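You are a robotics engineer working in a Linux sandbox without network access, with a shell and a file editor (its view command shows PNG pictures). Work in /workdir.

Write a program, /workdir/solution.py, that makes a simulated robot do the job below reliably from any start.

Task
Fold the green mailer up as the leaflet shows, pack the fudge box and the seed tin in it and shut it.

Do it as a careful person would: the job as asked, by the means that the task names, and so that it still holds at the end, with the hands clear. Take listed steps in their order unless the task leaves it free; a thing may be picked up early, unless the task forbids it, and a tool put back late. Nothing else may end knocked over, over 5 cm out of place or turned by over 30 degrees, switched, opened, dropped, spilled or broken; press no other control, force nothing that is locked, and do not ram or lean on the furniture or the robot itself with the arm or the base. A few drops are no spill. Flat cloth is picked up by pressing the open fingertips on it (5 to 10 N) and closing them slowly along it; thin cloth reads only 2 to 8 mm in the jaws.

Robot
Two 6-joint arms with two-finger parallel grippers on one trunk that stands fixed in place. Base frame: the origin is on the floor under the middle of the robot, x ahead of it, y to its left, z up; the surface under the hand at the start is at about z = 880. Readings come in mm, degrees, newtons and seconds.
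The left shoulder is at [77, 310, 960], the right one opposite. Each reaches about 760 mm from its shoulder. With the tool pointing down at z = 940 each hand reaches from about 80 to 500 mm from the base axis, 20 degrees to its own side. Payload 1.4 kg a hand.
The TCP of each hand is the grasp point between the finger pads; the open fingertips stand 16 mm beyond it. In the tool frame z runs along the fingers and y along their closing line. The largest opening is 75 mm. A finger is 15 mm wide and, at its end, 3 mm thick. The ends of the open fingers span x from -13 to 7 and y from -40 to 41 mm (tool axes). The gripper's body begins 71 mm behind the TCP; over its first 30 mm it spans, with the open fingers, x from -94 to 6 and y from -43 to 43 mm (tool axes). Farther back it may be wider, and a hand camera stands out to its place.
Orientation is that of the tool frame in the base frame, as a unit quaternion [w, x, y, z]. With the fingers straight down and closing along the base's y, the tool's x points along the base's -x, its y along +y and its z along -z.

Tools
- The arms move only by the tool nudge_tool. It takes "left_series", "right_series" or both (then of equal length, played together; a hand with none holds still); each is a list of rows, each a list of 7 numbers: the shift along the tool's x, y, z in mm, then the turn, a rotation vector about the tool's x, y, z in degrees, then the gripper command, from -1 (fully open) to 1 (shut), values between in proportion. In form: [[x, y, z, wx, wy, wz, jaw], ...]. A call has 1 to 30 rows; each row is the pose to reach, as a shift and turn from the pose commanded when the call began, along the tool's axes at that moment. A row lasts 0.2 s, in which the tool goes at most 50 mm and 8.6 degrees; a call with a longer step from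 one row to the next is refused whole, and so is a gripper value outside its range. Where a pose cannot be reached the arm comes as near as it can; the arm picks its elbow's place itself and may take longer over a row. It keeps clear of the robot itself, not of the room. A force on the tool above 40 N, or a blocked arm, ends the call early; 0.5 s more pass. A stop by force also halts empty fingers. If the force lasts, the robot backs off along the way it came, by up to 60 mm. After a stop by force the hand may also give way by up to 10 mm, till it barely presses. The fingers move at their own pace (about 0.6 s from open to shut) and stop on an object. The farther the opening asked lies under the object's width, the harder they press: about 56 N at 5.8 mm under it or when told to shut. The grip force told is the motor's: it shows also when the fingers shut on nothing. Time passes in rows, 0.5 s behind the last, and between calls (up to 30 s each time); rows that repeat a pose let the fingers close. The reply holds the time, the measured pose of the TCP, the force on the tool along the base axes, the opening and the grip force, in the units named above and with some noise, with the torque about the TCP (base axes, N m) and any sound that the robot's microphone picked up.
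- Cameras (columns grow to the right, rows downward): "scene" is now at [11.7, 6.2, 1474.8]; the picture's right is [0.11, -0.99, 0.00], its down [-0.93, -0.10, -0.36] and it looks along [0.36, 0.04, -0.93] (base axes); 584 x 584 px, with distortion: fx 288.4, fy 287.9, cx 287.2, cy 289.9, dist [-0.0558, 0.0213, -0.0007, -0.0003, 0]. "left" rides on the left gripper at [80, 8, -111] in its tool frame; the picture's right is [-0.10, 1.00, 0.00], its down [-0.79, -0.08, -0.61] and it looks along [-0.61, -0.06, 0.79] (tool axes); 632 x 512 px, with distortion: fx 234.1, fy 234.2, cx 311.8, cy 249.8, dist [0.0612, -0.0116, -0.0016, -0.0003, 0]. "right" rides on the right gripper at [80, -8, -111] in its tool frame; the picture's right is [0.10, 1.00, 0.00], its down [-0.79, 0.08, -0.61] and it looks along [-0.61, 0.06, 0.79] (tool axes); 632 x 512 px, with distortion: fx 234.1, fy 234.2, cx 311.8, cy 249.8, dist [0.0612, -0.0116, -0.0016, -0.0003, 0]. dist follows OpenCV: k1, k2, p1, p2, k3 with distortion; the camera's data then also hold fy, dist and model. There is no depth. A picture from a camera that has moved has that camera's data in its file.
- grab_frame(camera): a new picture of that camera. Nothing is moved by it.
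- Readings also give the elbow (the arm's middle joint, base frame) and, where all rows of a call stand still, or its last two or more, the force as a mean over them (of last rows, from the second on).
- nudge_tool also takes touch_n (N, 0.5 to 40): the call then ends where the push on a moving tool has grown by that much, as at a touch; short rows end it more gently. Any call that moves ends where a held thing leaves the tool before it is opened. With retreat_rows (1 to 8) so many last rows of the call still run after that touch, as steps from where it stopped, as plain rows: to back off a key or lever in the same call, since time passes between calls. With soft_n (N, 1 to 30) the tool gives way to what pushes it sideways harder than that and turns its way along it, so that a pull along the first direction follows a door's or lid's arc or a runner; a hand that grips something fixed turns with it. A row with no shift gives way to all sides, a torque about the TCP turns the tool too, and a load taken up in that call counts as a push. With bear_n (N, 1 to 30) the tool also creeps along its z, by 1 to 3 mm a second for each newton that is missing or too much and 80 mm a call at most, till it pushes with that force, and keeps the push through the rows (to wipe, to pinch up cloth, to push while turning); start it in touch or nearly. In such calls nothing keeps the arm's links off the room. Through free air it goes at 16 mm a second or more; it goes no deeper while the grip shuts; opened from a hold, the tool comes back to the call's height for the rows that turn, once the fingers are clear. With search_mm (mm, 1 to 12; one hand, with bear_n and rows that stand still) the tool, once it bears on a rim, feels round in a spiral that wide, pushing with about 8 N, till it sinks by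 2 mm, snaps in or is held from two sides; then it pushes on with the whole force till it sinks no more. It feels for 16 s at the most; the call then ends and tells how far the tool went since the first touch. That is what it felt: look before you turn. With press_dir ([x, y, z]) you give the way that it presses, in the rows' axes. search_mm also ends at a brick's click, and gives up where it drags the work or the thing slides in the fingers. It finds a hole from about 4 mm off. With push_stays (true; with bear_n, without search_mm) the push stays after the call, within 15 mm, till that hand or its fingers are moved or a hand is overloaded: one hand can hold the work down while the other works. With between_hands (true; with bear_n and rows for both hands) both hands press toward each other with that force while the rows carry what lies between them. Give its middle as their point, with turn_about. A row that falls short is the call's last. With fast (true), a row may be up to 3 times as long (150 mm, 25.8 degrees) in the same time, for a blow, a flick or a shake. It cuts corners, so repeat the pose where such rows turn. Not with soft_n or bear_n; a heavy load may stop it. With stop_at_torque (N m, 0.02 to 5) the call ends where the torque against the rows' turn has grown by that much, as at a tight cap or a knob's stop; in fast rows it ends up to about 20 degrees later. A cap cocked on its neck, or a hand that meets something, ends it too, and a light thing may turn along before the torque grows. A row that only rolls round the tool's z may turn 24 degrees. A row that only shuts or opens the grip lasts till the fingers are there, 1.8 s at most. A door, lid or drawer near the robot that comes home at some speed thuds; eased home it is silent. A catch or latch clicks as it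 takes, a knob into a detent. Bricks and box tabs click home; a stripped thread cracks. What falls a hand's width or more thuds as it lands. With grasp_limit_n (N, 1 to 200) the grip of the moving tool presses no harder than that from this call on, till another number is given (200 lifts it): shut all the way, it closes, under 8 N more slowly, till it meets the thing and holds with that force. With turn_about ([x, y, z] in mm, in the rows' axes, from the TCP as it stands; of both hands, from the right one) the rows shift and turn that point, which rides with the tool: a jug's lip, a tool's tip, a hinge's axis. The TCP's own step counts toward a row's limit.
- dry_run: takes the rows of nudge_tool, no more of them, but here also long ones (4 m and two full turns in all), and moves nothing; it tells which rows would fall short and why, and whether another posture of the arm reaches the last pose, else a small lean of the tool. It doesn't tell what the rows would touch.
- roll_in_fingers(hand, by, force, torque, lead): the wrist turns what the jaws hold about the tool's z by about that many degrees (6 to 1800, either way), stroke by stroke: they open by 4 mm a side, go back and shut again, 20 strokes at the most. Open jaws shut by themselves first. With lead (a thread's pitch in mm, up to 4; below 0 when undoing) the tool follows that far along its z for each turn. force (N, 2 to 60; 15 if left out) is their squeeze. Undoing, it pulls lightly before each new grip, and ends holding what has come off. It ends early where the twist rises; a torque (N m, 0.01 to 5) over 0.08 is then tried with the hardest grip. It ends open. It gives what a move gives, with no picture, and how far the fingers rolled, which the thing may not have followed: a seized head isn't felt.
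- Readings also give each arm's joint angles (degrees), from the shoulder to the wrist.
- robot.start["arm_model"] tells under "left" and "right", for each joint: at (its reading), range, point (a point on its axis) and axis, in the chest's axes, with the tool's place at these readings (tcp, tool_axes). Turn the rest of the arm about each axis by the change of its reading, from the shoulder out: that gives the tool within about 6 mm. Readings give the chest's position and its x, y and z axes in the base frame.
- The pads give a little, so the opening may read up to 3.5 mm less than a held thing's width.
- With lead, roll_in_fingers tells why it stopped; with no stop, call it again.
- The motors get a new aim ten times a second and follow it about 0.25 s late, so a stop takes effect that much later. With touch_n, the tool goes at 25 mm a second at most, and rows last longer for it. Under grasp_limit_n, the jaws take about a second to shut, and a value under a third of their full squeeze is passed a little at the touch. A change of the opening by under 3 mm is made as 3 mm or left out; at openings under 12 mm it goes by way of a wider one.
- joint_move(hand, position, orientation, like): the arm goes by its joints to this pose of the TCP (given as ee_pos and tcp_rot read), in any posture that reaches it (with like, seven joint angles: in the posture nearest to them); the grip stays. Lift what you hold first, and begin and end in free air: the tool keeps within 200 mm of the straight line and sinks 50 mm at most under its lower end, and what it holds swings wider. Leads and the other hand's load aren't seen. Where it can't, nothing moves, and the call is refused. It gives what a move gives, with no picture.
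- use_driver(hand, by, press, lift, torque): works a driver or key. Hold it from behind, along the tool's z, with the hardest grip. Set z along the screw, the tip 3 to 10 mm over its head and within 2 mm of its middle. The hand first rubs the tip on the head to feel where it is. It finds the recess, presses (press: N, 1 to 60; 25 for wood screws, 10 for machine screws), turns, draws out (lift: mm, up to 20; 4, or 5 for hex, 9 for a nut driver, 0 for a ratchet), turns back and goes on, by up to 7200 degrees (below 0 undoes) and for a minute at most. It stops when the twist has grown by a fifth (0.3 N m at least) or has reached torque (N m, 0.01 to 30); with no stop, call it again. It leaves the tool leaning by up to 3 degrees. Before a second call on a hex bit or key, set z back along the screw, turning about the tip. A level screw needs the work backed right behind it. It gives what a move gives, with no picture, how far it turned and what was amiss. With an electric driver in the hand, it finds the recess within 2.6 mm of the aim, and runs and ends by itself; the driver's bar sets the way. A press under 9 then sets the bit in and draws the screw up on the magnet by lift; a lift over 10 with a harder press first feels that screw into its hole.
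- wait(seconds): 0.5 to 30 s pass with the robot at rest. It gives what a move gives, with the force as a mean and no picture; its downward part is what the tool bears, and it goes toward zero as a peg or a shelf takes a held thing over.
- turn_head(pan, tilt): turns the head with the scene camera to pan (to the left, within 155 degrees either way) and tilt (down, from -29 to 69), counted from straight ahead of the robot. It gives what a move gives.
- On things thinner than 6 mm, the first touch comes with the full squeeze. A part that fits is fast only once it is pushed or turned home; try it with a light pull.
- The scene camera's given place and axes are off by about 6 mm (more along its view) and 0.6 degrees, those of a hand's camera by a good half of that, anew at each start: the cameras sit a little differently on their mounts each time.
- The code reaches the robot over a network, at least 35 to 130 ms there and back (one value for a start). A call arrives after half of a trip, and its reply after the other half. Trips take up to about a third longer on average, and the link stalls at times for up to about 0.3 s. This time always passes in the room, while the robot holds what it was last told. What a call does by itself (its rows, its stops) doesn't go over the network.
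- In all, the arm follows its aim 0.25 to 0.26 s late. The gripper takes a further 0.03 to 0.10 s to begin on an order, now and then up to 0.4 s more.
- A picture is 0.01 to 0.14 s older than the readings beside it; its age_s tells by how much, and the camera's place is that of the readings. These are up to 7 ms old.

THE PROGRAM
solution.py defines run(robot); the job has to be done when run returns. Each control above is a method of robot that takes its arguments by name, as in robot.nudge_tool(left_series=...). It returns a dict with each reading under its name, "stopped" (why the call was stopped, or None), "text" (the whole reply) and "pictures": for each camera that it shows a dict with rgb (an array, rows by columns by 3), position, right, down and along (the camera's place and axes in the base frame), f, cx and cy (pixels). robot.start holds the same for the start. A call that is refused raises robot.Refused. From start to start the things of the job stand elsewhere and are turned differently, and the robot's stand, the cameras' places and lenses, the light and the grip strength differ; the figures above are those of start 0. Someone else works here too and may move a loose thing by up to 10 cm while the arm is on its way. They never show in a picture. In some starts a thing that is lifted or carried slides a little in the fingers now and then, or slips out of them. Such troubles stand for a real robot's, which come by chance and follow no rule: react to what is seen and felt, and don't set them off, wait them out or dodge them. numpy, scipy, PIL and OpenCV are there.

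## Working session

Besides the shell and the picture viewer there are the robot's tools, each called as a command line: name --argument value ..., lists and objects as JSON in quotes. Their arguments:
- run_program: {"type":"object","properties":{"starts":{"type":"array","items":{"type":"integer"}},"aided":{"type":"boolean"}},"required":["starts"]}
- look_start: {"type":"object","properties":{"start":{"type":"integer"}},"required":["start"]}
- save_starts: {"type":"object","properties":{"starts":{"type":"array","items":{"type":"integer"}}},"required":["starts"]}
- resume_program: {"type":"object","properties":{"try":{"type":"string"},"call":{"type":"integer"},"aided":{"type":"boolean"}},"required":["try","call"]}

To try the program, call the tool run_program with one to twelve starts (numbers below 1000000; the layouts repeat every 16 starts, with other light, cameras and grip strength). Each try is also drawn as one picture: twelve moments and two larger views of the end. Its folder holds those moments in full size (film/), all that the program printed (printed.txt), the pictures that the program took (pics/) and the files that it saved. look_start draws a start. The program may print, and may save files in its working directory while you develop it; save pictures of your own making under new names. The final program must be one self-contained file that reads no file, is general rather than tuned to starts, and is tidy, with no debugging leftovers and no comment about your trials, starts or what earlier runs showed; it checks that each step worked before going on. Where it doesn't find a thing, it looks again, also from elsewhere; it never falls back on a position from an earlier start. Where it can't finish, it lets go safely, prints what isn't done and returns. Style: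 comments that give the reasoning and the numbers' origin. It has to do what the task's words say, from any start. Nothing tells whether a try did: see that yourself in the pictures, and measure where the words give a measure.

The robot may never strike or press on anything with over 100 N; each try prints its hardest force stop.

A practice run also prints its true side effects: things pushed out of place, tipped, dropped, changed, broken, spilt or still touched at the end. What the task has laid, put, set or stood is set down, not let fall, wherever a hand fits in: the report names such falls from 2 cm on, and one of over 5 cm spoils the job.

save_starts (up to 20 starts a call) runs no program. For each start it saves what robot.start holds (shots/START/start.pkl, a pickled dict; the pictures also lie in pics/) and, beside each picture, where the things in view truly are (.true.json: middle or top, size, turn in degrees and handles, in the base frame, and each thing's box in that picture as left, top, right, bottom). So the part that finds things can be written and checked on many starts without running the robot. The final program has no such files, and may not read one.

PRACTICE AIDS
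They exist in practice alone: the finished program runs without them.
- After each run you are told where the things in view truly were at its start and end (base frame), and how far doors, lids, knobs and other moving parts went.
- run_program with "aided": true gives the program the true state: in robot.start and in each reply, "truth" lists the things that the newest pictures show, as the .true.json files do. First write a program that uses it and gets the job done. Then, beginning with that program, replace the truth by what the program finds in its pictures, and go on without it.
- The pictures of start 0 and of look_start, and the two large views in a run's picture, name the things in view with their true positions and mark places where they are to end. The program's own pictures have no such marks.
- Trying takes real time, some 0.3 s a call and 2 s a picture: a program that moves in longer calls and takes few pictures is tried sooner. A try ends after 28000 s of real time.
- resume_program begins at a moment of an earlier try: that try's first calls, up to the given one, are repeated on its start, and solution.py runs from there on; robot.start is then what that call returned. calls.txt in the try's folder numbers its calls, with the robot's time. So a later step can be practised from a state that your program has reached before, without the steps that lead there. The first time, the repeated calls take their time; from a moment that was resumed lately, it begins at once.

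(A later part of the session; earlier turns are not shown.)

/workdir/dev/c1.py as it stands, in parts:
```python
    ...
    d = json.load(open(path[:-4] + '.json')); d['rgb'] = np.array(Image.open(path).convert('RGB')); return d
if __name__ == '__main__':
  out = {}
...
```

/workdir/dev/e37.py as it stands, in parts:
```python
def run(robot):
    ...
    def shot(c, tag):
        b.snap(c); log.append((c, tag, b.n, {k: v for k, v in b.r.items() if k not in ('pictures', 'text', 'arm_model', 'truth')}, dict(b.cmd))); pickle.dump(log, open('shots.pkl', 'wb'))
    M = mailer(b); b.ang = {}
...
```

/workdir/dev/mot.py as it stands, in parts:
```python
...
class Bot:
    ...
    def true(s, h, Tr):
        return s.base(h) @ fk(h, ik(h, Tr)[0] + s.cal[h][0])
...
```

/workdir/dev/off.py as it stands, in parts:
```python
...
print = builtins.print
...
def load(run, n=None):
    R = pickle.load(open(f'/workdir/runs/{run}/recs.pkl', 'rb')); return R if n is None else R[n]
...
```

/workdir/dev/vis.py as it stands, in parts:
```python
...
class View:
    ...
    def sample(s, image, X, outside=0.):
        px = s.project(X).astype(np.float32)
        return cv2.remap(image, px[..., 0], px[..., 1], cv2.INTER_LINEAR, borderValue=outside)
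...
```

```bash
cd /workdir/runs; for s in 0 4 12 13; do echo "== $s"; cut -c1-170 006_start$s/printed.txt | head -8; done; cd ../dev; for f in e9.py e10.py e11.py e12.py; do echo "--- $f"; cat $f | cut -c1-280; done
```

```text
== 0
   blank 0.9308975731620271 [355.   94.  741.5] -76.0
   >> ["stopped in row 9 (left hand): the force on the tool changed by as much as was asked; the commanded pose now lies on the row's line, as far along as the tool got"]
[4 6.0s 17] touch l:[353.7  92.6 744.5] d[0. 0. 0.] F[ 3.3 -1.1  1.3] w75.0 r:[ 269.3 -379.7  964. ] d[ 0.7 -0.3 -0. ] F[ 1.5 -0.4 -0.3] w75.0
      M [352.0, 92.0, 741.0] -76.0 0 
[5 8.0s 29] dragged l:[399.2 127.7 743.1] d[10.8  2.3 -4.6] F[-4.7  0.4  5.8] w75.0 r:[ 269.3 -379.7  964.1] d[ 0.7 -0.3 -0.1] F[ 1.  -0.7 -0.1] w75.0
      M [372.0, 107.0, 741.0] -77.0 0 
   blank 0.9382953074072421 [376.  107.  741.5] -77.0
   wanted [410.  130.  741.5] -85.0
== 4
   blank 0.9338439191865839 [486.  160.  741.5] -63.0
   >> ["stopped in row 10 (left hand): the force on the tool changed by as much as was asked; the commanded pose now lies on the row's line, as far along as the tool got"
[4 6.0s 17] touch l:[486.9 159.2 745.8] d[0. 0. 0.] F[ 3.5 -0.4  0.9] w74.9 r:[ 270.5 -380.3  962.5] d[-0.5  0.3  1.5] F[ 0.1 -0.1  0.2] w74.9
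      M [484.0, 166.0, 741.0] -62.0 0 
[5 8.2s 31] dragged l:[429.8 154.3 742.8] d[-19.8   5.7  -3. ] F[ 6.5  0.5 10. ] w74.9 r:[ 270.4 -380.3  962.6] d[-0.4  0.3  1.4] F[-0.2  0.6  0.2] w74.9
      M [440.0, 158.0, 741.0] -68.0 0 
   blank 0.9389414155694972 [440.  153.  741.5] -69.0
   wanted [410.  160.  741.5] -85.0
== 12
   blank 0.9057210860366713 [427.   80.  741.5] -68.00000000000001
   >> ["stopped in row 9 (left hand): the force on the tool changed by as much as was asked; the commanded pose now lies on the row's line, as far along as the tool got"]
[4 6.5s 20] touch l:[425.8  79.6 743.6] d[0. 0. 0.] F[ 0.9 -0.5  0.7] w75.0 r:[ 269.1 -380.   962.3] d[ 0.9 -0.   1.7] F[0.2 0.2 0. ] w75.0
      M [440.0, 82.0, 741.0] -68.0 0 
[5 8.3s 31] dragged l:[412.2 117.6 742.7] d[-2.2 12.4 -5.1] F[-0.7 -2.4  9.3] w74.5 r:[ 269.1 -380.   962.2] d[ 0.9 -0.   1.8] F[ 1.   0.2 -1. ] w75.0
      M [433.0, 109.0, 741.0] -70.0 0 
   blank 0.9130242434967263 [419.  110.  741.5] -70.0
   wanted [410.  130.  741.5] -85.0
== 13
   blank 0.9262012692656392 [472.  216.  741.5] -87.99999999999999
   >> ["stopped in row 8 (left hand): the force on the tool changed by as much as was asked; the commanded pose now lies on the row's line, as far along as the tool got"]
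[4 6.2s 15] touch l:[471.2 215.1 749.9] d[0. 0. 0.] F[-0.7  1.1 -1.6] w75.1 r:[ 269.5 -380.7  964.2] d[ 0.5  0.7 -0.2] F[ 0.6 -0.9  0.3] w75.1
      M [466.0, 216.0, 741.0] -88.0 0 
[5 8.3s 20] dragged l:[410.4 217.  743.9] d[-0.4 -1.  -0. ] F[ 5.1 -1.1 -2.7] w75.1 r:[ 269.5 -380.7  964.2] d[ 0.5  0.7 -0.2] F[ 0.6  0.4 -0.5] w75.1
      M [466.0, 216.0, 741.0] -88.0 0 
   blank 0.9262012692656392 [472.  216.  741.5] -87.99999999999999
   wanted [410.  216.  741.5] -85.0
--- e9.py

def run(robot):
    b = Bot(robot); M = mailer(b)
    def P(z, x, p, y=0): return M @ ftip(tool(z, x), p, y)
    zl = [0.7, -0.3, -1]
    b.go(left=[P(zl, [-1., 0, 0], [30, 20, 30])], right=[P([0, 0, -1], [1., 0, 0], [100, -120, 40])], step=30)
    zr, xr = [-0.6, 0, -1], [0, -1., 0]
    swing(b, left=(P([0.3, 0, -1], [0, -1., 0], [-252, 0, 30], -37.5), -1), right=(P(zr, xr, [-30, 0, 40]), 1))
    b.go(right=[P(zr, xr, [-30, 0, 5]), P(zr, xr, [-30, 0, -12])]); b.say('hold', M); b.snap('left')
    y = 37.5
    for lean, pre, step in ((15, 4, 8), (15, 6, 8), (25, 6, 8)):
        zl, xl = [sind(lean), 0, -cosd(lean)], [0, -1., 0]
        def Q(u, z, F=(0, 0, 0)): return loaded('left', P(zl, xl, [u, 0, z], y), M[:3, :3] @ F, apply(M, [u, 0, z]))
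        say = lambda l: b.say(l, M, ['left'], y)
        b.go(left=[Q(-252, 15), Q(-252, 0), Q(-252, -6)], step=15); say(f'down {lean}')
        z0 = where(b, 'left', M, y)[2]
        b.go(left=[Q(-243, z0 - 3, [0, 0, 0]), Q(-243, z0 - 1, [pre, 0, -2])], step=6); say('edge')
        u0 = where(b, 'left', M, y)[0]
        for a in (3, 8, 15, 25):
            b.go(left=[Q(u0 + 135 * (1 - cosd(a)), z0 + 135 * sind(a), [pre * cosd(a), 0, -pre * sind(a)])], step=step); say('up')
            if b.ang.get('left outer wall', 0) < a / 3: break
        else: break
        b.go(left=[Q(-252, 40)]); M = mailer(b)
    b.snap('left')
    b.go(left=[Q(-252, 60)]); say('released')
--- e10.py

def run(robot):
    b = Bot(robot); M = mailer(b)
    def P(z, x, p, y=0): return M @ ftip(tool(z, x), p, y)
    zl = [0.7, -0.3, -1]
    def H(F): return loaded('left', P(zl, [-1., 0, 0], [20, 45, 1]), M[:3, :3] @ F, apply(M, [20, 45, 1]))
    b.go(left=[P(zl, [-1., 0, 0], [30, 20, 12]), P(zl, [-1., 0, 0], [20, 45, 12]), H([0, 0, -5]), H([0, 0, -25])]); b.say('hold', M)
    for lean, pre in ((6, 7), (6, 10), (6, 13)):
        zr, xr = [0, sind(lean), -cosd(lean)], [1., 0, 0]
        def Q(v, z, F=(0, 0, 0)): return loaded('right', P(zr, xr, [24, v, z], 37.5), M[:3, :3] @ F, apply(M, [24, v, z]))
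        say = lambda l: b.say(l, M, ['right'], 37.5)
        b.go(right=[Q(-133, 15), Q(-133, 0), Q(-133, -6)], step=15); say(f'down {lean}')
        z0 = where(b, 'right', M, 37.5)[2]
        b.go(right=[Q(-128, z0, [0, 2, -4]), Q(-128, z0, [0, pre, -6])], left=[H([0, -pre / 3, -25])], step=6); say('edge'); b.say('', M, ['left'])
        for a in (1, 3, 5, 7, 10, 13, 17, 22, 28):
            b.go(right=[Q(-128 + 64 * (1 - cosd(a)), z0 + 64 * sind(a), [0, pre, 0])], step=6); say('up')
            if where(b, 'right', M, 37.5)[1] > -120 + 64 * (1 - cosd(a)): break
        if b.ang.get('front wall', 0) > 8: break
        b.go(right=[Q(-133, 30)], left=[H([0, 0, -25])]); M = mailer(b)
    b.snap('right')
--- e11.py

def run(robot):
    b = Bot(robot); M = mailer(b)
    def P(z, x, p, y=0): return M @ ftip(tool(z, x), p, y)
    zr, xr = [0, sind(6), -cosd(6)], [1., 0, 0]
    def Q(v, z, F=(0, 0, 0)): return loaded('right', P(zr, xr, [24, v, z], 37.5), M[:3, :3] @ F, apply(M, [24, v, z]))
    say = lambda l: b.say(l, M, ['right'], 37.5)
    for a, f in ((35, 5), (45, 3)):
        b.go(right=[Q(-128 + 64 * (1 - cosd(a)), -3 + 64 * sind(a), [0, f, 0])], step=6); say('up')
    b.go(right=[Q(-120, 30), Q(-140, 15)], step=8); say('released')
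    b.call('wait', seconds=2); say('waited')
    def arc(a, r=54): return [34, -64 - r * cosd(a) - 4 * sind(a), r * sind(a) - 4 * cosd(a)]
    def Z(a): l = max(25 - max(a - 60, 0) * 0.3, 0); return [-0.3, sind(l), -cosd(l)]
    b.go(right=[(P(Z(0), xr, [34, -142, 2]), 1)], hold=2)
    b.go(right=[P(Z(0), xr, [34, -124, 2])]); b.say('under', M, ['right'])
    for a in (70, 95, 120, 145, 170):
        way = [P(Z(c), xr, arc(c)) for c in range(max(20, a - 75), a + 1, 5)]
        b.go(right=way, step=25); b.say(f'fold {a}', M, ['right'])
        b.go(right=way[::-2], step=25); b.say('back', M, ['right'])
    b.call('wait', seconds=3); b.say('waited', M, ['right'])
    b.snap('right')
--- e12.py

def run(robot):
    b = Bot(robot); M = mailer(b); W = Frame(M)
    b.go(right=[W('right', [34, -64 - 56 * cosd(a), 56 * sind(a) - 4], [-0.3, 0.1, -1], U) for a in (110, 90, 70, 50)] + [W('right', [34, -125, 45], [0, 0.1, -1], U)], step=15); b.say('released', M, ['right'])
    b.call('wait', seconds=3); b.say('waited', M, ['right'])
    b.snap('right')
    b.go(left=[W('left', [16, 38, 10], [0.7, -0.3, -1], -U), W('left', [-120, 60, 80], [0.7, -0.3, -1], -U)],
         right=[W('right', [34, -125, 80], -Z, U, w=45), W('right', [30, -64, 80], -Z, U)], step=25)
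    b.go(right=[W('right', [30, -64, 30], -Z, U)]); b.go(right=[W('right', [30, -64, 30], -Z, U, w=0)]); b.say('pinched', M, ['right'])
    G = flat_pose(400, 130, -55, 740.)
    b.go(left=[Frame(G)('left', [-112, 230, 90], -Z, U, w=75)], right=[Frame(G)('right', [30, -64, 30], -Z, U)], step=25); b.say('moved', G, ['right'])
    b.go(right=[Frame(G)('right', [30, -64, 30], -Z, U, w=30)]); b.go(right=[Frame(G)('right', [30, -64, 85], -Z, U)]); b.say('off', G, ['right'])
    b.snap('left', 'scene')
```

```bash
cd /workdir/dev; ls ../shots | tr '\n' ' '; cat > top.py <<'EOF'
exec(open('c1.py').read().split("if __name__")[0])
tiles = []
for st in range(16):
    r = pickle.load(open(f'/workdir/shots/{st}/start.pkl', 'rb')); v = View(r['pictures']['scene'])
    xs = np.arange(900, 60, -2.8); ys = np.arange(850, -450, -2.8); Y, X = np.meshgrid(ys, xs)
    im = v.sample(v.rgb, np.stack([X, Y, 0 * X + 741], -1)).copy()
    for x in range(200, 900, 200): cv2.line(im, (0, int((900 - x) / 2.8)), (999, int((900 - x) / 2.8)), (255, 255, 255), 1)
    for y in range(-400, 850, 200): cv2.line(im, (int((850 - y) / 2.8), 0), (int((850 - y) / 2.8), 999), (255, 255, 255) if y else (255, 0, 0), 1)
    cv2.putText(im, str(st), (5, 25), 0, .9, (255, 0, 255), 2); tiles.append(im)
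Image.fromarray(np.vstack([np.hstack(tiles[i:i + 4]) for i in range(0, 16, 4)])).save('../v/m.png')
EOF
python3 top.py; python3 -c "
import json,glob
for st in (0,9):
    f=glob.glob(f'/workdir/shots/{st}/pics/*scene.true.json')[0]; d=json.load(open(f))
    for t in (d if isinstance(d,list) else d['things']):
        if 'now' not in t: print(st,t)
" | cut -c1-250
```

```text
0 1 10 11 12 13 14 15 2 3 4 5 6 7 8 9 0 {'name': 'green mailer', 'centre': [352.0, 92.0, 741.0], 'size': [216.0, 133.0, 3.0], 'yaw': -76.0, 'tilt': 0, 'foot_top_z': [740.0, 743.0], 'box': [229, 244, 313, 296]}
0 {'name': 'fudge box', 'centre': [465.0, -228.0, 759.0], 'size': [105.0, 50.0, 20.0], 'yaw': 94.0, 'tilt': 0, 'foot_top_z': [749.0, 769.0], 'box': [367, 232, 406, 253]}
0 {'name': 'green mailer inside', 'top': [356.0, 93.0, 743.0], 'size': [172.0, 106.0], 'yaw': -76.0}
0 {'name': 'seed tin', 'centre': [565.0, -226.0, 758.0], 'size': [80.0, 52.0, 19.0], 'yaw': 87.0, 'tilt': 0, 'foot_top_z': [749.0, 768.0], 'box': [371, 204, 399, 225]}
0 {'name': 'coffee bean beaker', 'centre': [390.0, -600.0, 920.0], 'size': [72.0, 72.0, 80.0], 'yaw': 90.0, 'tilt': 0, 'foot_top_z': [880.0, 960.0], 'box': [544, 253, 581, 270]}
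0 {'name': 'sponge', 'centre': [535.0, -505.0, 896.0], 'corners': [[489.0, -533.0, 883.0], [579.0, -536.0, 883.0], [581.0, -477.0, 883.0], [491.0, -473.0, 897.0]], 'top_z': 912.0, 'box': [493, 183, 532, 223]}
0 {'name': 'gift board', 'centre': [515.0, -227.0, 744.0], 'size': [140.0, 220.0, 9.0], 'yaw': 91.0, 'tilt': 0, 'foot_top_z': [740.0, 749.0], 'box': [360, 199, 410, 266]}
9 {'name': 'green mailer', 'centre': [213.0, 495.0, 741.0], 'size': [216.0, 133.0, 3.0], 'yaw': -12.0, 'tilt': 0, 'foot_top_z': [740.0, 743.0], 'box': [218, 252, 296, 295]}
9 {'name': 'fudge box', 'centre': [468.0, 237.0, 759.0], 'size': [105.0, 50.0, 20.0], 'yaw': -25.0, 'tilt': 0, 'foot_top_z': [749.0, 769.0], 'box': [352, 279, 390, 302]}
9 {'name': 'green mailer inside', 'top': [214.0, 499.0, 743.0], 'size': [172.0, 106.0], 'yaw': -12.0}
9 {'name': 'seed tin', 'centre': [421.0, 148.0, 758.0], 'size': [80.0, 52.0, 19.0], 'yaw': -32.0, 'tilt': 0, 'foot_top_z': [749.0, 768.0], 'box': [366, 309, 398, 330]}
```

View /workdir/v/m.png

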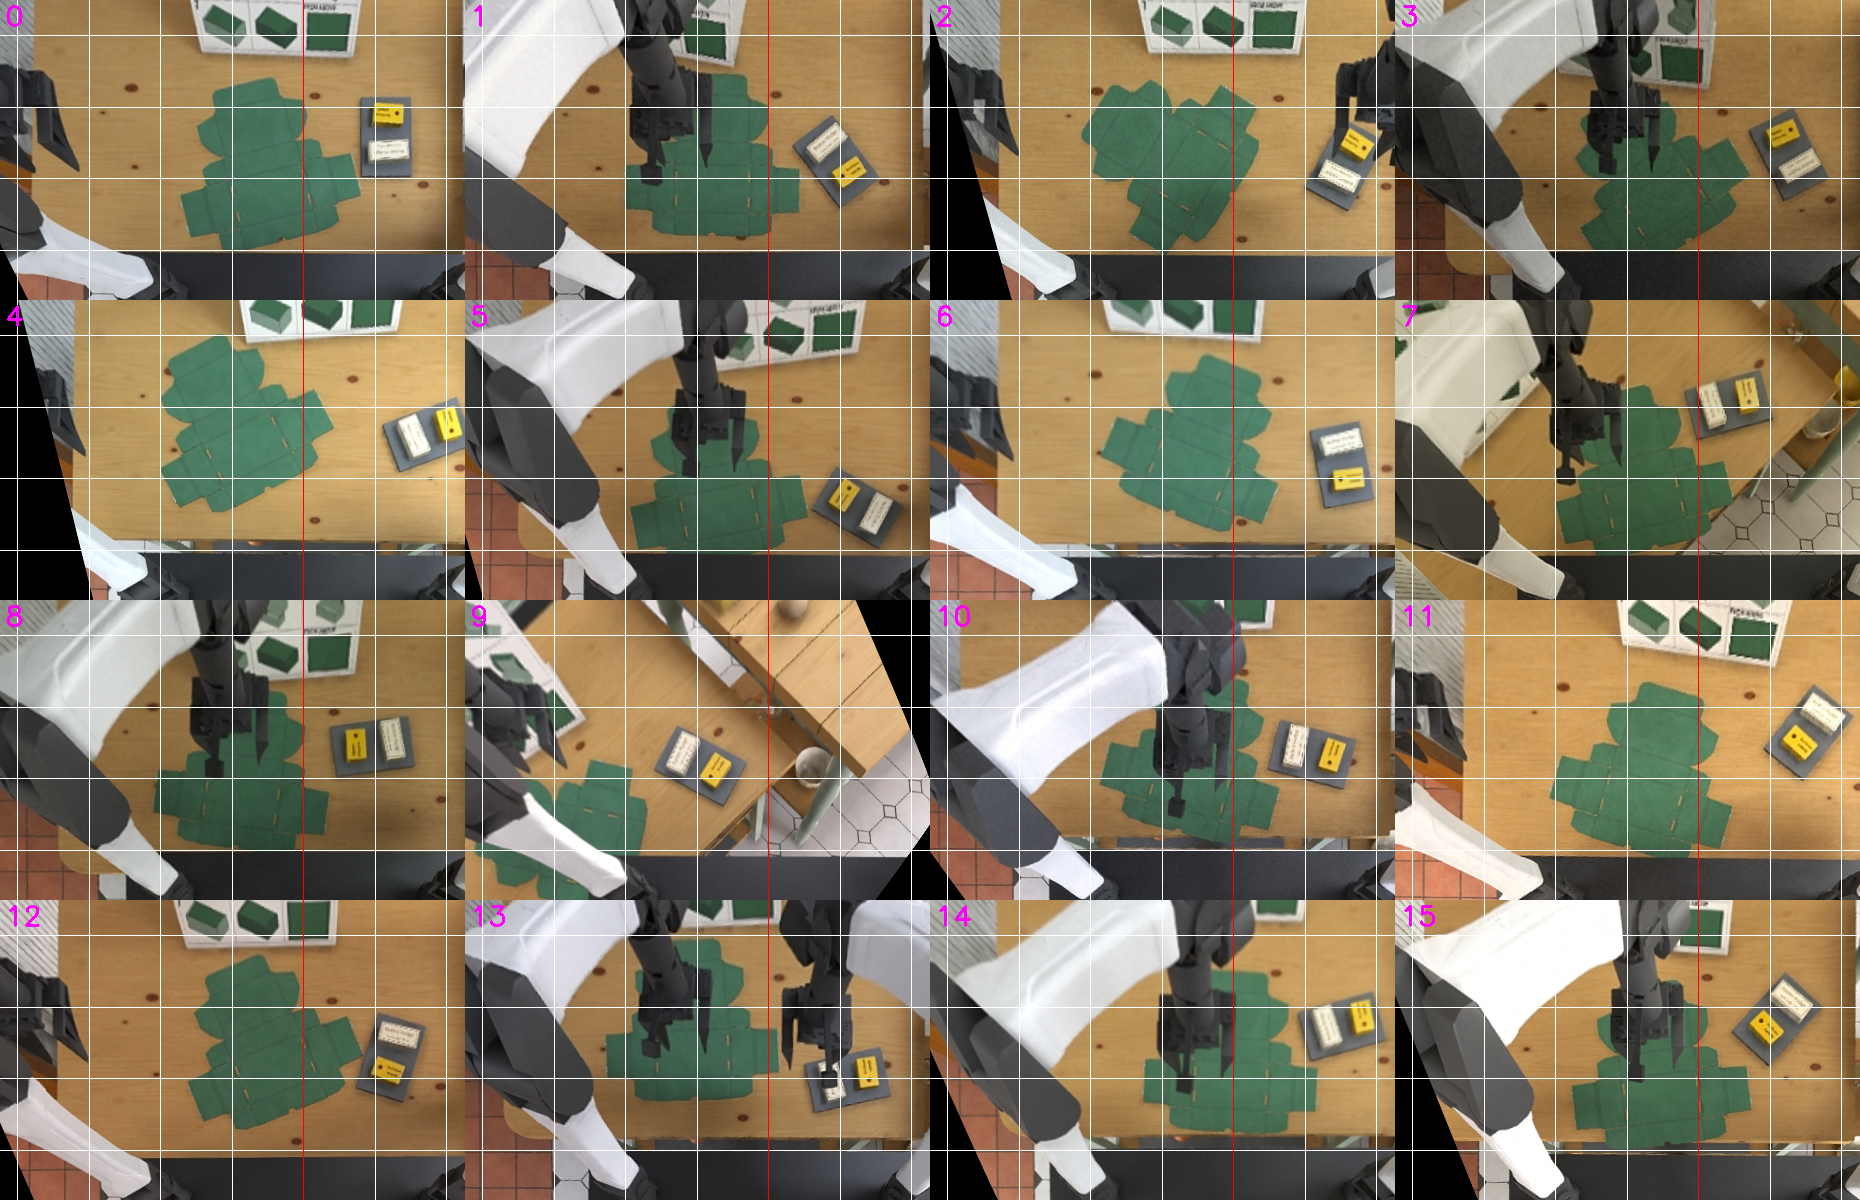

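```bash
cd /workdir/dev; for f in 15 16 17 18 19 20 21 22 23 24 25 26; do echo "--- e$f"; tail -n +2 e$f.py | cut -c1-330; done
```

```text
--- e15
def run(robot):
    b = Bot(robot); M = mailer(b); W = Frame(M); zp = [0, 0.1, -1]
    b.go(left=[W('left', [-70, 20, 15], [0.8, 0, -1], -U), W('left', [-150, 60, 110], [0.3, 0, -1], -U)],
         right=[W('right', [50, -100, 80], -Z, U), W('right', [30, -72, 80], zp, U, w=40)], step=25)
    b.go(right=[W('right', [30, -68, 30], zp, U)]); b.go(right=[W('right', [30, -68, 30], zp, U, w=0)]); b.say('pinched', M, ['right'])
    G = flat_pose(335, 130, -85, 740.)
    b.go(right=[Frame(G)('right', [30, -68, 30], zp, U)], step=15); b.say('moved', G, ['right'])
    b.go(right=[Frame(G)('right', [30, -68, 30], zp, U, w=30)]); b.go(right=[Frame(G)('right', [30, -72, 85], zp, U)]); b.say('off', G, ['right'])
    M = mailer(b); W = Frame(M)
    zh = [0, 0.15, -1]; zl = [0, -sind(6), -cosd(6)]; y = -37.5
    Q = lambda v, z, F=None: W('left', [-114, v, z], zl, U, y, F)
    swing(b, right=(W('right', [30, -35, 90], zh, U), 1), left=(Q(259, 40), -1))
    b.go(right=[W('right', [30, -35, 8], zh, U), W('right', [30, -35, 1], zh, U, F=[0, 0, -20])], left=[Q(259, 5), Q(259, -6)], step=15); b.say('hold', M, ['right'])
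    say = lambda l: b.say(l, M, ['left'], y)
    say('down'); z0 = where(b, 'left', M, y)[2]; b.snap('left')
    b.go(left=[Q(252, z0, [0, -1, -4]), Q(252, z0, [0, -5, -5])], step=6); say('edge')
    v0 = where(b, 'left', M, y)[1]
    for a in (5, 15, 25, 35):
        w = a * 0.4
        b.go(left=[Q(v0 - 65 * (1 - cosd(w)) - 120 * (1 - cosd(w + a)), z0 + 65 * sind(w) + 120 * sind(w + a), [0, -4 * cosd(a), -4 * sind(a)])], step=10); say('up')
    b.snap('left')
--- e16
def run(robot):
    b = Bot(robot); M = mailer(b); W = Frame(M)
    def fork(a, l, phi, off=0., w=25, u=-122): return M @ frames({'back': a, 'lid': l, 'wing L': w})['wing L'] @ ftip(tool([cosd(phi), sind(phi), 0], -V), [u, 212, off])
    roll = M @ about([108, 0, 0], V, 8) @ inv(M); A = b.at('right')
    entry = M @ ftip(rotv(V, 33) @ tool([cosd(15), sind(15), 0], -V), [-122, 212, 32])
    back = lambda T, d, up=0: pose(np.eye(3), [0, 0, up]) @ T @ pose(np.eye(3), [0, 0, -d])
    swing(b, left=(back(entry, 55, -15), J(40)))
    b.go(right=[roll @ A]); b.say('rolled', M); b.snap('left')
    b.go(left=[entry]); b.say('in', M, ['left'])
    zh = [0, -0.1, -1]
    b.go(right=[A], hold=1); b.go(right=[(A, J(35))], hold=1); b.say('unrolled', M)
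    b.go(right=[W('right', [10, -35, 20], zh, U, 17.5), W('right', [10, -35, 1], zh, U, 17.5, F=[0, 0, -22])], left=[(entry, J(30))]); b.say('hold', M)
    b.snap('left')
    for a, l, phi in ((15, 8, 15), (28, 13, 8), (40, 15, -8), (52, 17, -22), (62, 19, -28)):
        b.go(left=[push('left', fork(a, l, phi, 13), 1.3 * (M[:3, :3] @ [0, -sind(a + l), cosd(a + l)]))], step=30); b.say(f'arc {a}', M, ['left'])
    b.go(left=[(fork(62, 19, -28), 1)], hold=1); b.say('pinched', M, ['left']); b.snap('left')
    for a, l, F in ((80, 10, [0, -2, 0]), (100, -5, [0, -4, -1]), (120, -25, [0, -3, -4]), (138, -45, [0, -2, -6])):
        b.go(left=[push('left', fork(a, l, -28), M[:3, :3] @ F)], step=15); b.say(f'drive {a}', M)
    b.snap('left', 'scene')
--- e17
def run(robot):
    b = Bot(robot); M = mailer(b); W = Frame(M)
    def fork(a, l, phi, off=0., w=25, u=-122): return M @ frames({'back': a, 'lid': l, 'wing L': w})['wing L'] @ ftip(tool([cosd(phi), sind(phi), 0], -V), [u, 212, off])
    zh = [-0.35, -0.08, -1]
    b.go(right=[W('right', [20, -35, 20], zh, U, -17.5), W('right', [20, -35, 1], zh, U, -17.5, F=[0, 0, -22])], left=[(b.aim('left'), J(30))]); b.say('hold', M)
    b.snap('left')
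    for a, l, phi in ((15, 8, 15), (28, 13, 8), (40, 15, -8), (52, 17, -22), (62, 19, -28)):
        b.go(left=[push('left', fork(a, l, phi, 13), 1.3 * (M[:3, :3] @ [0, -sind(a + l), cosd(a + l)]))], step=30); b.say(f'arc {a}', M, ['left'])
    b.go(left=[(fork(62, 19, -28), 1)], hold=1); b.say('pinched', M, ['left']); b.snap('left')
    for a, l, F in ((80, 10, [0, -2, 0]), (100, -5, [0, -4, -1]), (120, -25, [0, -3, -4]), (138, -45, [0, -2, -6])):
        b.go(left=[push('left', fork(a, l, -28), M[:3, :3] @ F)], step=15); b.say(f'drive {a}', M)
    b.snap('left', 'scene')
--- e18
def run(robot):
    b = Bot(robot); M = mailer(b); W = Frame(M)
    def fork(a, l, phi, off=0., w=25, u=-122): return M @ frames({'back': a, 'lid': l, 'wing L': w})['wing L'] @ ftip(tool([cosd(phi), sind(phi), 0], -V), [u, 212, off])
    for a, l, F in ((95, -15, [0, -6, 0]), (100, -30, [0, -7, -2]), (120, -50, [0, -6, -6]), (138, -65, [0, -4, -10])):
        b.go(left=[push('left', fork(a, l, -28), M[:3, :3] @ F)], step=15); b.say(f'drive {a} {l}', M); print(b.r['left_ft_torque'], rvec(inv(b.aim('left'))[:3,:3] @ b.at('left')[:3,:3]))
    b.snap('left')
    b.call('wait', seconds=4); b.say('held', M, ['left'])
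    b.go(left=[fork(110, -40, -28), fork(85, -20, -28)], step=15); b.say('back', M, ['left'])
    b.go(left=[(fork(85, -20, -28), -1)], hold=2); b.say('open', M, ['left'])
    b.snap('left')
--- e19
def run(robot):
    b = Bot(robot); M = mailer(b); L = lambda *a, **k: P('left', M, *a, **k); R = lambda *a, **k: P('right', M, *a, **k)
    ol, oh = (55, 15, -45), (-30, 10, -105)
    def lid(a, l, u=-100, off=-7, F=0): return L(apply(frames({'back': a, 'lid': l})['lid'], [u, 205, off]), ol, F * np.array([0, -sind(a + l), cosd(a + l)]))
    b.go(left=[lid(70, 5, -185), lid(35, 0, -185, -25), lid(35, 0, -110, -20)], step=30); b.say('under', M, ['left'])
    for a, l in ((55, 6), (80, 8), (100, 11), (120, 13), (130, 14), (138, 15)):
        b.go(left=[lid(a, l, F=1.5)], step=30); b.say(f'arc {a}', M, ['left'])
    b.snap('left'); b.call('wait', seconds=4); b.say('held', M)
    b.go(left=[lid(a, 5) for a in (120, 100, 80, 55)], step=20); b.say('back', M, ['left']); b.snap('left')
--- e20
def run(robot):
    b = Bot(robot); M = mailer(b); L = lambda *a, **k: P('left', M, *a, **k); R = lambda *a, **k: P('right', M, *a, **k)
    def ear(sg, th, r=45, off=7, F=0., z=32):
        d = np.array([-cosd(th), -sg * sind(th), 0]); n = np.array([-sind(th), sg * cosd(th), 0]); t = np.clip(th / 110, 0, 1)
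        o = (50, 10, -110) if sg < 0 else (55 - 10 * t, 25 * t, -60 - 50 * t)
        return L(np.array([-105, sg * 70, z]) + r * d + off * n, o, -F * n)
    b.go(left=[L([-190, 146, 112], (55, 15, -45)), ear(1, -25, 85), ear(1, -25)], step=30); b.say('behind', M, ['left'])
    for th in (45, 90, 120, 145):
        b.go(left=[ear(1, t, F=1) for t in range(th - 30, th + 1, 15)], step=30); b.say(f'back ear {th}', M, ['left'])
    b.snap('left'); b.call('wait', seconds=1.5); b.say('held', M, ['left'])
    b.go(left=[ear(1, t) for t in (130, 110, 90, 70, 50)], step=30); b.say('released', M, ['left'])
    b.go(left=[L([-190, 0, 40], (50, 10, -110)), ear(-1, -20, 90), ear(-1, -20)], step=30); b.say('in front', M, ['left'])
    for th in (45, 90, 120, 145):
        b.go(left=[ear(-1, t, F=1) for t in range(th - 30, th + 1, 15)], step=30); b.say(f'front ear {th}', M, ['left'])
    b.snap('left'); b.call('wait', seconds=1.5); b.say('held', M, ['left'])
    b.go(left=[ear(-1, t) for t in (130, 110, 90, 70, 50)] + [L([-190, -20, 80], (50, 10, -110))], step=30); b.say('released', M, ['left']); b.snap('left')
--- e21
def run(robot):
    b = Bot(robot); M = mailer(b); L = lambda *a, **k: P('left', M, *a, **k); R = lambda *a, **k: P('right', M, *a, **k)
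    op = (0, 6, 0)
    b.go(right=[back(b.at('right'), 0, 100)], step=40)
    swing(b, right=(R([55, -72, 85], op), J(40)))
    b.go(right=[R([55, -68, 28], op), R([55, -68, 28], op, w=0)], step=25, hold=2); b.say('pinched', M, ['right'])
    M = flat_pose(400, 115, -90, 740.)
    def ear(sg, th, r=45, off=7, F=0., z=32):
        d = np.array([-cosd(th), -sg * sind(th), 0]); n = np.array([-sind(th), sg * cosd(th), 0])
        return L(np.array([-105, sg * 70, z]) + r * d + off * n, (50, 10, -110), -F * n)
    b.go(right=[R([55, -68, 28], op), R([55, -68, 28], op, [0, 0, -6])], left=[L([-200, -40, 60], (50, 10, -110)), ear(-1, -15, 90)], step=20); b.say('moved', M)
    M = mailer(b)
    b.go(left=[ear(-1, -15)] + [ear(-1, t, F=1) for t in range(0, 151, 15)], step=30); b.say('front ear', M, ['left'])
    def jaws(I, O, F=None):
        I, O = np.array(I, float), np.array(O, float); w = np.linalg.norm(I - O); lam = np.degrees(np.arctan2(I[1] - O[1], O[0] - I[0]))
        return one((I + O) / 2, lam, F, w)
    def one(c, lam, F=None, w=0.):
        p = [-c[0], -20, c[1]]; T = M @ ftip(rotv(V, -lam) @ orient(0, 12, -90), p)
        if F is not None: T = loaded('left', T, M[:3, :3] @ [-F[0], 0, F[1]], apply(M, p))
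        return T, J(w)
    b.go(left=[ear(-1, t) for t in (130, 110, 90, 70, 50)] + [L([-200, -20, 50], (50, 10, -110)), one((270, 30), 55), one((265, 6), 55)], step=30); b.say('released', M, ['left'])
    A = b.at('right'); A[2, 3] += 1
    b.go(right=[M @ about([108, 0, 0], V, 7) @ inv(M) @ A]); b.say('rolled', M, ['right'])
    b.go(left=[one((226, 6), 55)]); b.say('in', M, ['left'])
    arc = lambda t, r=112: (108.4 + r * cosd(t) + 4 * sind(t), 1.5 + r * sind(t) - 4 * cosd(t))
    b.go(right=[loaded('right', A, [0, 0, -8], A[:3, 3])], left=[one(arc(12), 55)]); b.say('unrolled', M)
    for ts in ((25, 40), (55, 70), (85, 98)):
        b.go(left=[one(arc(t), 55 - max(t - 60, 0) / 4, (-sind(t), cosd(t))) for t in ts], step=30); b.say(f'side {ts}', M, ['left'])
    b.snap('left')
    for I, O, F in (((90, 110), (132, 66), (-1.5, 0)), ((73, 100), (118, 56), (-1.5, -1)), ((60, 76), (111, 43), (0, -2)), ((63, 45), (110, 25), (0, -2)), ((80, 26), (110, 19), (0, -1))):
        b.go(left=[jaws(I, O, F)], step=12); b.say(f'roll {I}', M, ['left'])
    b.snap('left')
    b.go(left=[one((105, 20), 0, None, 11)], step=8, hold=1); b.say('closed', M, ['left'])
    b.go(left=[one((105, 20), 0, None, 0)], hold=2); b.say('squeezed', M, ['left']); b.snap('left')
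    b.go(left=[one((100, 20), 0, None, 40), one((100, 90), 0, None, 40)], hold=1); b.say('off', M, ['left']); b.snap('left')
--- e22
def run(robot):
    b = Bot(robot); M = mailer(b); L = lambda *a, **k: P('left', M, *a, **k); R = lambda *a, **k: P('right', M, *a, **k)
    def lid(a, l, u=-100, off=-7, F=0): return L(apply(frames({'back': a, 'lid': l})['lid'], [u, 205, off]), (55, 15, -45), F * np.array([0, -sind(a + l), cosd(a + l)]))
    b.call('wait', seconds=12); b.say('held', M, [])
    b.go(left=[lid(a, 5) for a in (120, 100, 80, 60)] + [lid(60, 5, -190)], step=20); b.say('back', M, ['left'])
    b.go(right=[back(b.at('right'), 0, 100)], step=40)
    pinch(b, 'right', M)
    M = flat_pose(390, 115, -90, 740.); K = Side('right', M)
    b.go(right=[K([72, -68, 28], PINCH), K([72, -68, 28], PINCH, [0, 0, -6])], step=12); b.say('moved', M, ['right']); M = mailer(b)
    ears(b, 'left', M, (4, 1)); side(b, 'left', mailer(b))
--- e23
def run(robot):
    b = Bot(robot); M = mailer(b); K = Side('left', M); H = Side('right', M); EAR = (0, 29, -90)
    b.go(left=[K([175, 15, 95], (20, 29, -90), w=45), K([110, 15, 85], EAR, w=45), K([110, 25, 25], EAR, w=45)], step=30)
    b.go(left=[K([107, 25, 25], EAR, w=0)], hold=3); b.say('ear pinched', M, ['left'])
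    A = M @ about([0, 66.5, 1.5], U, 15) @ inv(M) @ K([105, 25, 25], EAR)
    b.go(left=[A, push('left', A, [0, 0, -15])], right=[H([72, -68, 28], PINCH, w=0)] * 3 + [H([72, -68, 28], PINCH, w=40)] * 2 + [H([92, -73, 85], PINCH, w=40)], step=30, turn=6); b.say('upright', M)
    ears(b, 'right', M, (0.5, 0.5)); M = mailer(b); H = Side('right', M); h = 'right'
    def one(c, lam, F=(0, 0), w=0.): return H([c[0], -15, c[1]], rotv(V, -lam) @ orient(0, 12, -90), [F[0], 0, F[1]], w=w)
    def jaws(I, O, F):
        I, O = np.array(I, float), np.array(O, float)
        return one((I + O) / 2, np.degrees(np.arctan2(I[1] - O[1], O[0] - I[0])), F, np.linalg.norm(I - O))
    b.go(right=[one((270, 60), 50), one((265, 30), 50)], step=30)
    b.go(left=[A, M @ about([-108, 0, 0], V, -13) @ inv(M) @ A], hold=1); b.say('rolled', M)
    b.go(right=[one((222, 30), 50)]); b.say('under', M, [h])
    arc = lambda t, r=112: (108.4 + r * cosd(t) + 4 * sind(t), 1.5 + r * sind(t) - 4 * cosd(t))
    b.go(left=[A, push('left', A, [0, 0, -15])], right=[one(arc(t), 50 - max(t - 80, 0) / 4, (-sind(t), cosd(t))) for t in (20, 30, 40, 55, 70, 85, 98)], step=30); b.say('side up', M)
    for I, O, F in (((73, 100), (118, 56), (-1.5, -1)), ((60, 76), (111, 43), (0, -2)), ((60, 60), (111, 33), (0, -2)), ((63, 45), (110, 25), (0, -2)), ((80, 26), (110, 19), (0, -1))):
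        stop = b.go(**{h: [jaws(I, O, F)]}, step=12); b.say(f'roll {I}', M, [h])
        if b.ang.get(h + ' inner wall', 0) - b.ang.get(h + ' wall top', 0) > 50: b.snap(h); return
    b.snap(h)
    b.go(**{h: [one((105, 20), 0, w=11)]}, step=8, hold=1); b.say('closed', M, [h])
    b.go(**{h: [one((105, 20), 0, w=0)]}, hold=2); b.say('squeezed', M, [h]); b.snap(h)
    b.go(**{h: [one((100, 20), 0, w=40), one((100, 90), 0, w=40)]}, hold=1); b.say('off', M, [h]); b.snap(h)
--- e24
def run(robot):
    b = Bot(robot); M = mailer(b); L = lambda *a, **k: P('left', M, *a, **k); b.loud = True
    def lid(a, l, u=-100, v=205, off=-7, F=0, o=(55, 15, -45)): return L(apply(frames({'back': a, 'lid': l})['lid'], [u, v, off]), o, F * np.array([0, -sind(a + l), cosd(a + l)]))
    def wall(a, F=0): return lid(a, 0, -80, 120, -7, F, (40, 10, -45))
    b.go(left=[lid(138, 8, -90, 165, F=2, o=(48, 12, -45)), wall(140, 3)], step=25); b.say('on wall', M, ['left'])
    b.go(left=[wall(150, 3.5)], step=10); b.say('150', M, ['left'])
    b.go(left=[wall(160, 4)], step=10, hold=5); b.say('160', M, ['left']); b.snap('left'); b.say('seen', M, [])
    b.loud = False
    b.go(left=[wall(140), lid(125, 3, -90, 165, o=(48, 12, -45))] + [lid(a, 3) for a in (110, 90, 70)] + [lid(70, 3, -190)], step=25); b.say('back', M, ['left'])
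    b.go(right=[back(b.at('right'), 0, 100)], step=40)
    pinch(b, 'right', M)
    M = flat_pose(390, 115, -90, 740.); K = Side('right', M)
    b.go(right=[K([72, -68, 28], PINCH), K([72, -68, 28], PINCH, [0, 0, -6])], step=12); b.say('moved', M, ['right']); M = mailer(b)
    ears(b, 'left', M, (0.5, 0.5)); side(b, 'left', mailer(b))
--- e25
def run(robot):
    b = Bot(robot); M = mailer(b); K = Side('left', M); H = Side('right', M)
    b.go(right=[H([72, -68, 28], (20, 6, 180), w=40)] * 2 + [H([95, -73, 90], (20, 6, 180)), H([170, -60, 110], (30, 6, 180))], left=[K([170, -40, 100], (40, 10, -105))], step=40)
    pinch(b, 'left', M); b.go(left=[push('left', K(SPOT, PINCH), [0, 0, -6])]); M = mailer(b)
    ears(b, 'right', M); M = mailer(b)
    raise_side(b, 'right', M, 13, 28); M = mailer(b); K = Side('left', M); EAR = (0, 35, -85)
    b.go(left=[K(SPOT, PINCH, w=40)] * 2 + [K([105, -71, 90], PINCH)], step=40); b.say('let go', M)
    swing(b, left=K([112, 5, 100], EAR, w=40)); b.loud = True
    b.go(left=[K([112, 34, 51], EAR), K([107, 34, 51], EAR, w=0)], hold=2); b.say('ear pinched', M)
    b.go(left=[K([105, 22, 43], EAR, [0, 0, -3]), K([105, 21, 41], EAR, [0, 0, -9])], step=8, hold=1); b.say('upright', M); b.loud = False
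    b.snap('scene'); b.say('seen', M, [])
    roll_over(b, 'right', mailer(b))
--- e26
def run(robot):
    b = Bot(robot); M = mailer(b)
    ears(b, 'right', M); M = mailer(b)
    raise_side(b, 'right', M, 11, 28); M = mailer(b); K = Side('left', M)
    if b.ang['right outer wall'] < 60: return
    b.go(left=[K(SPOT, PINCH, w=40)] * 2 + [K([105, -71, 90], PINCH)], step=40); b.say('let go', M); M = mailer(b)
    bw, e = b.ang['back wall'], b.ang['left back ear']; G = lambda *a, **k: ear_grip('left', M, *a, **k)
    swing(b, left=(G(bw, e, up=55), J(35))); b.loud = True
    b.go(left=[G(bw, e), (G(bw, e), 1)], hold=2); b.say('ear pinched', M)
    b.go(left=[G(90, e), push('left', G(91, e), [0, 0, -6])], step=8, turn=5, hold=1); b.say('upright', M); b.loud = False
    b.snap('scene'); b.say('seen', M, [])
    roll_over(b, 'right', mailer(b))
```

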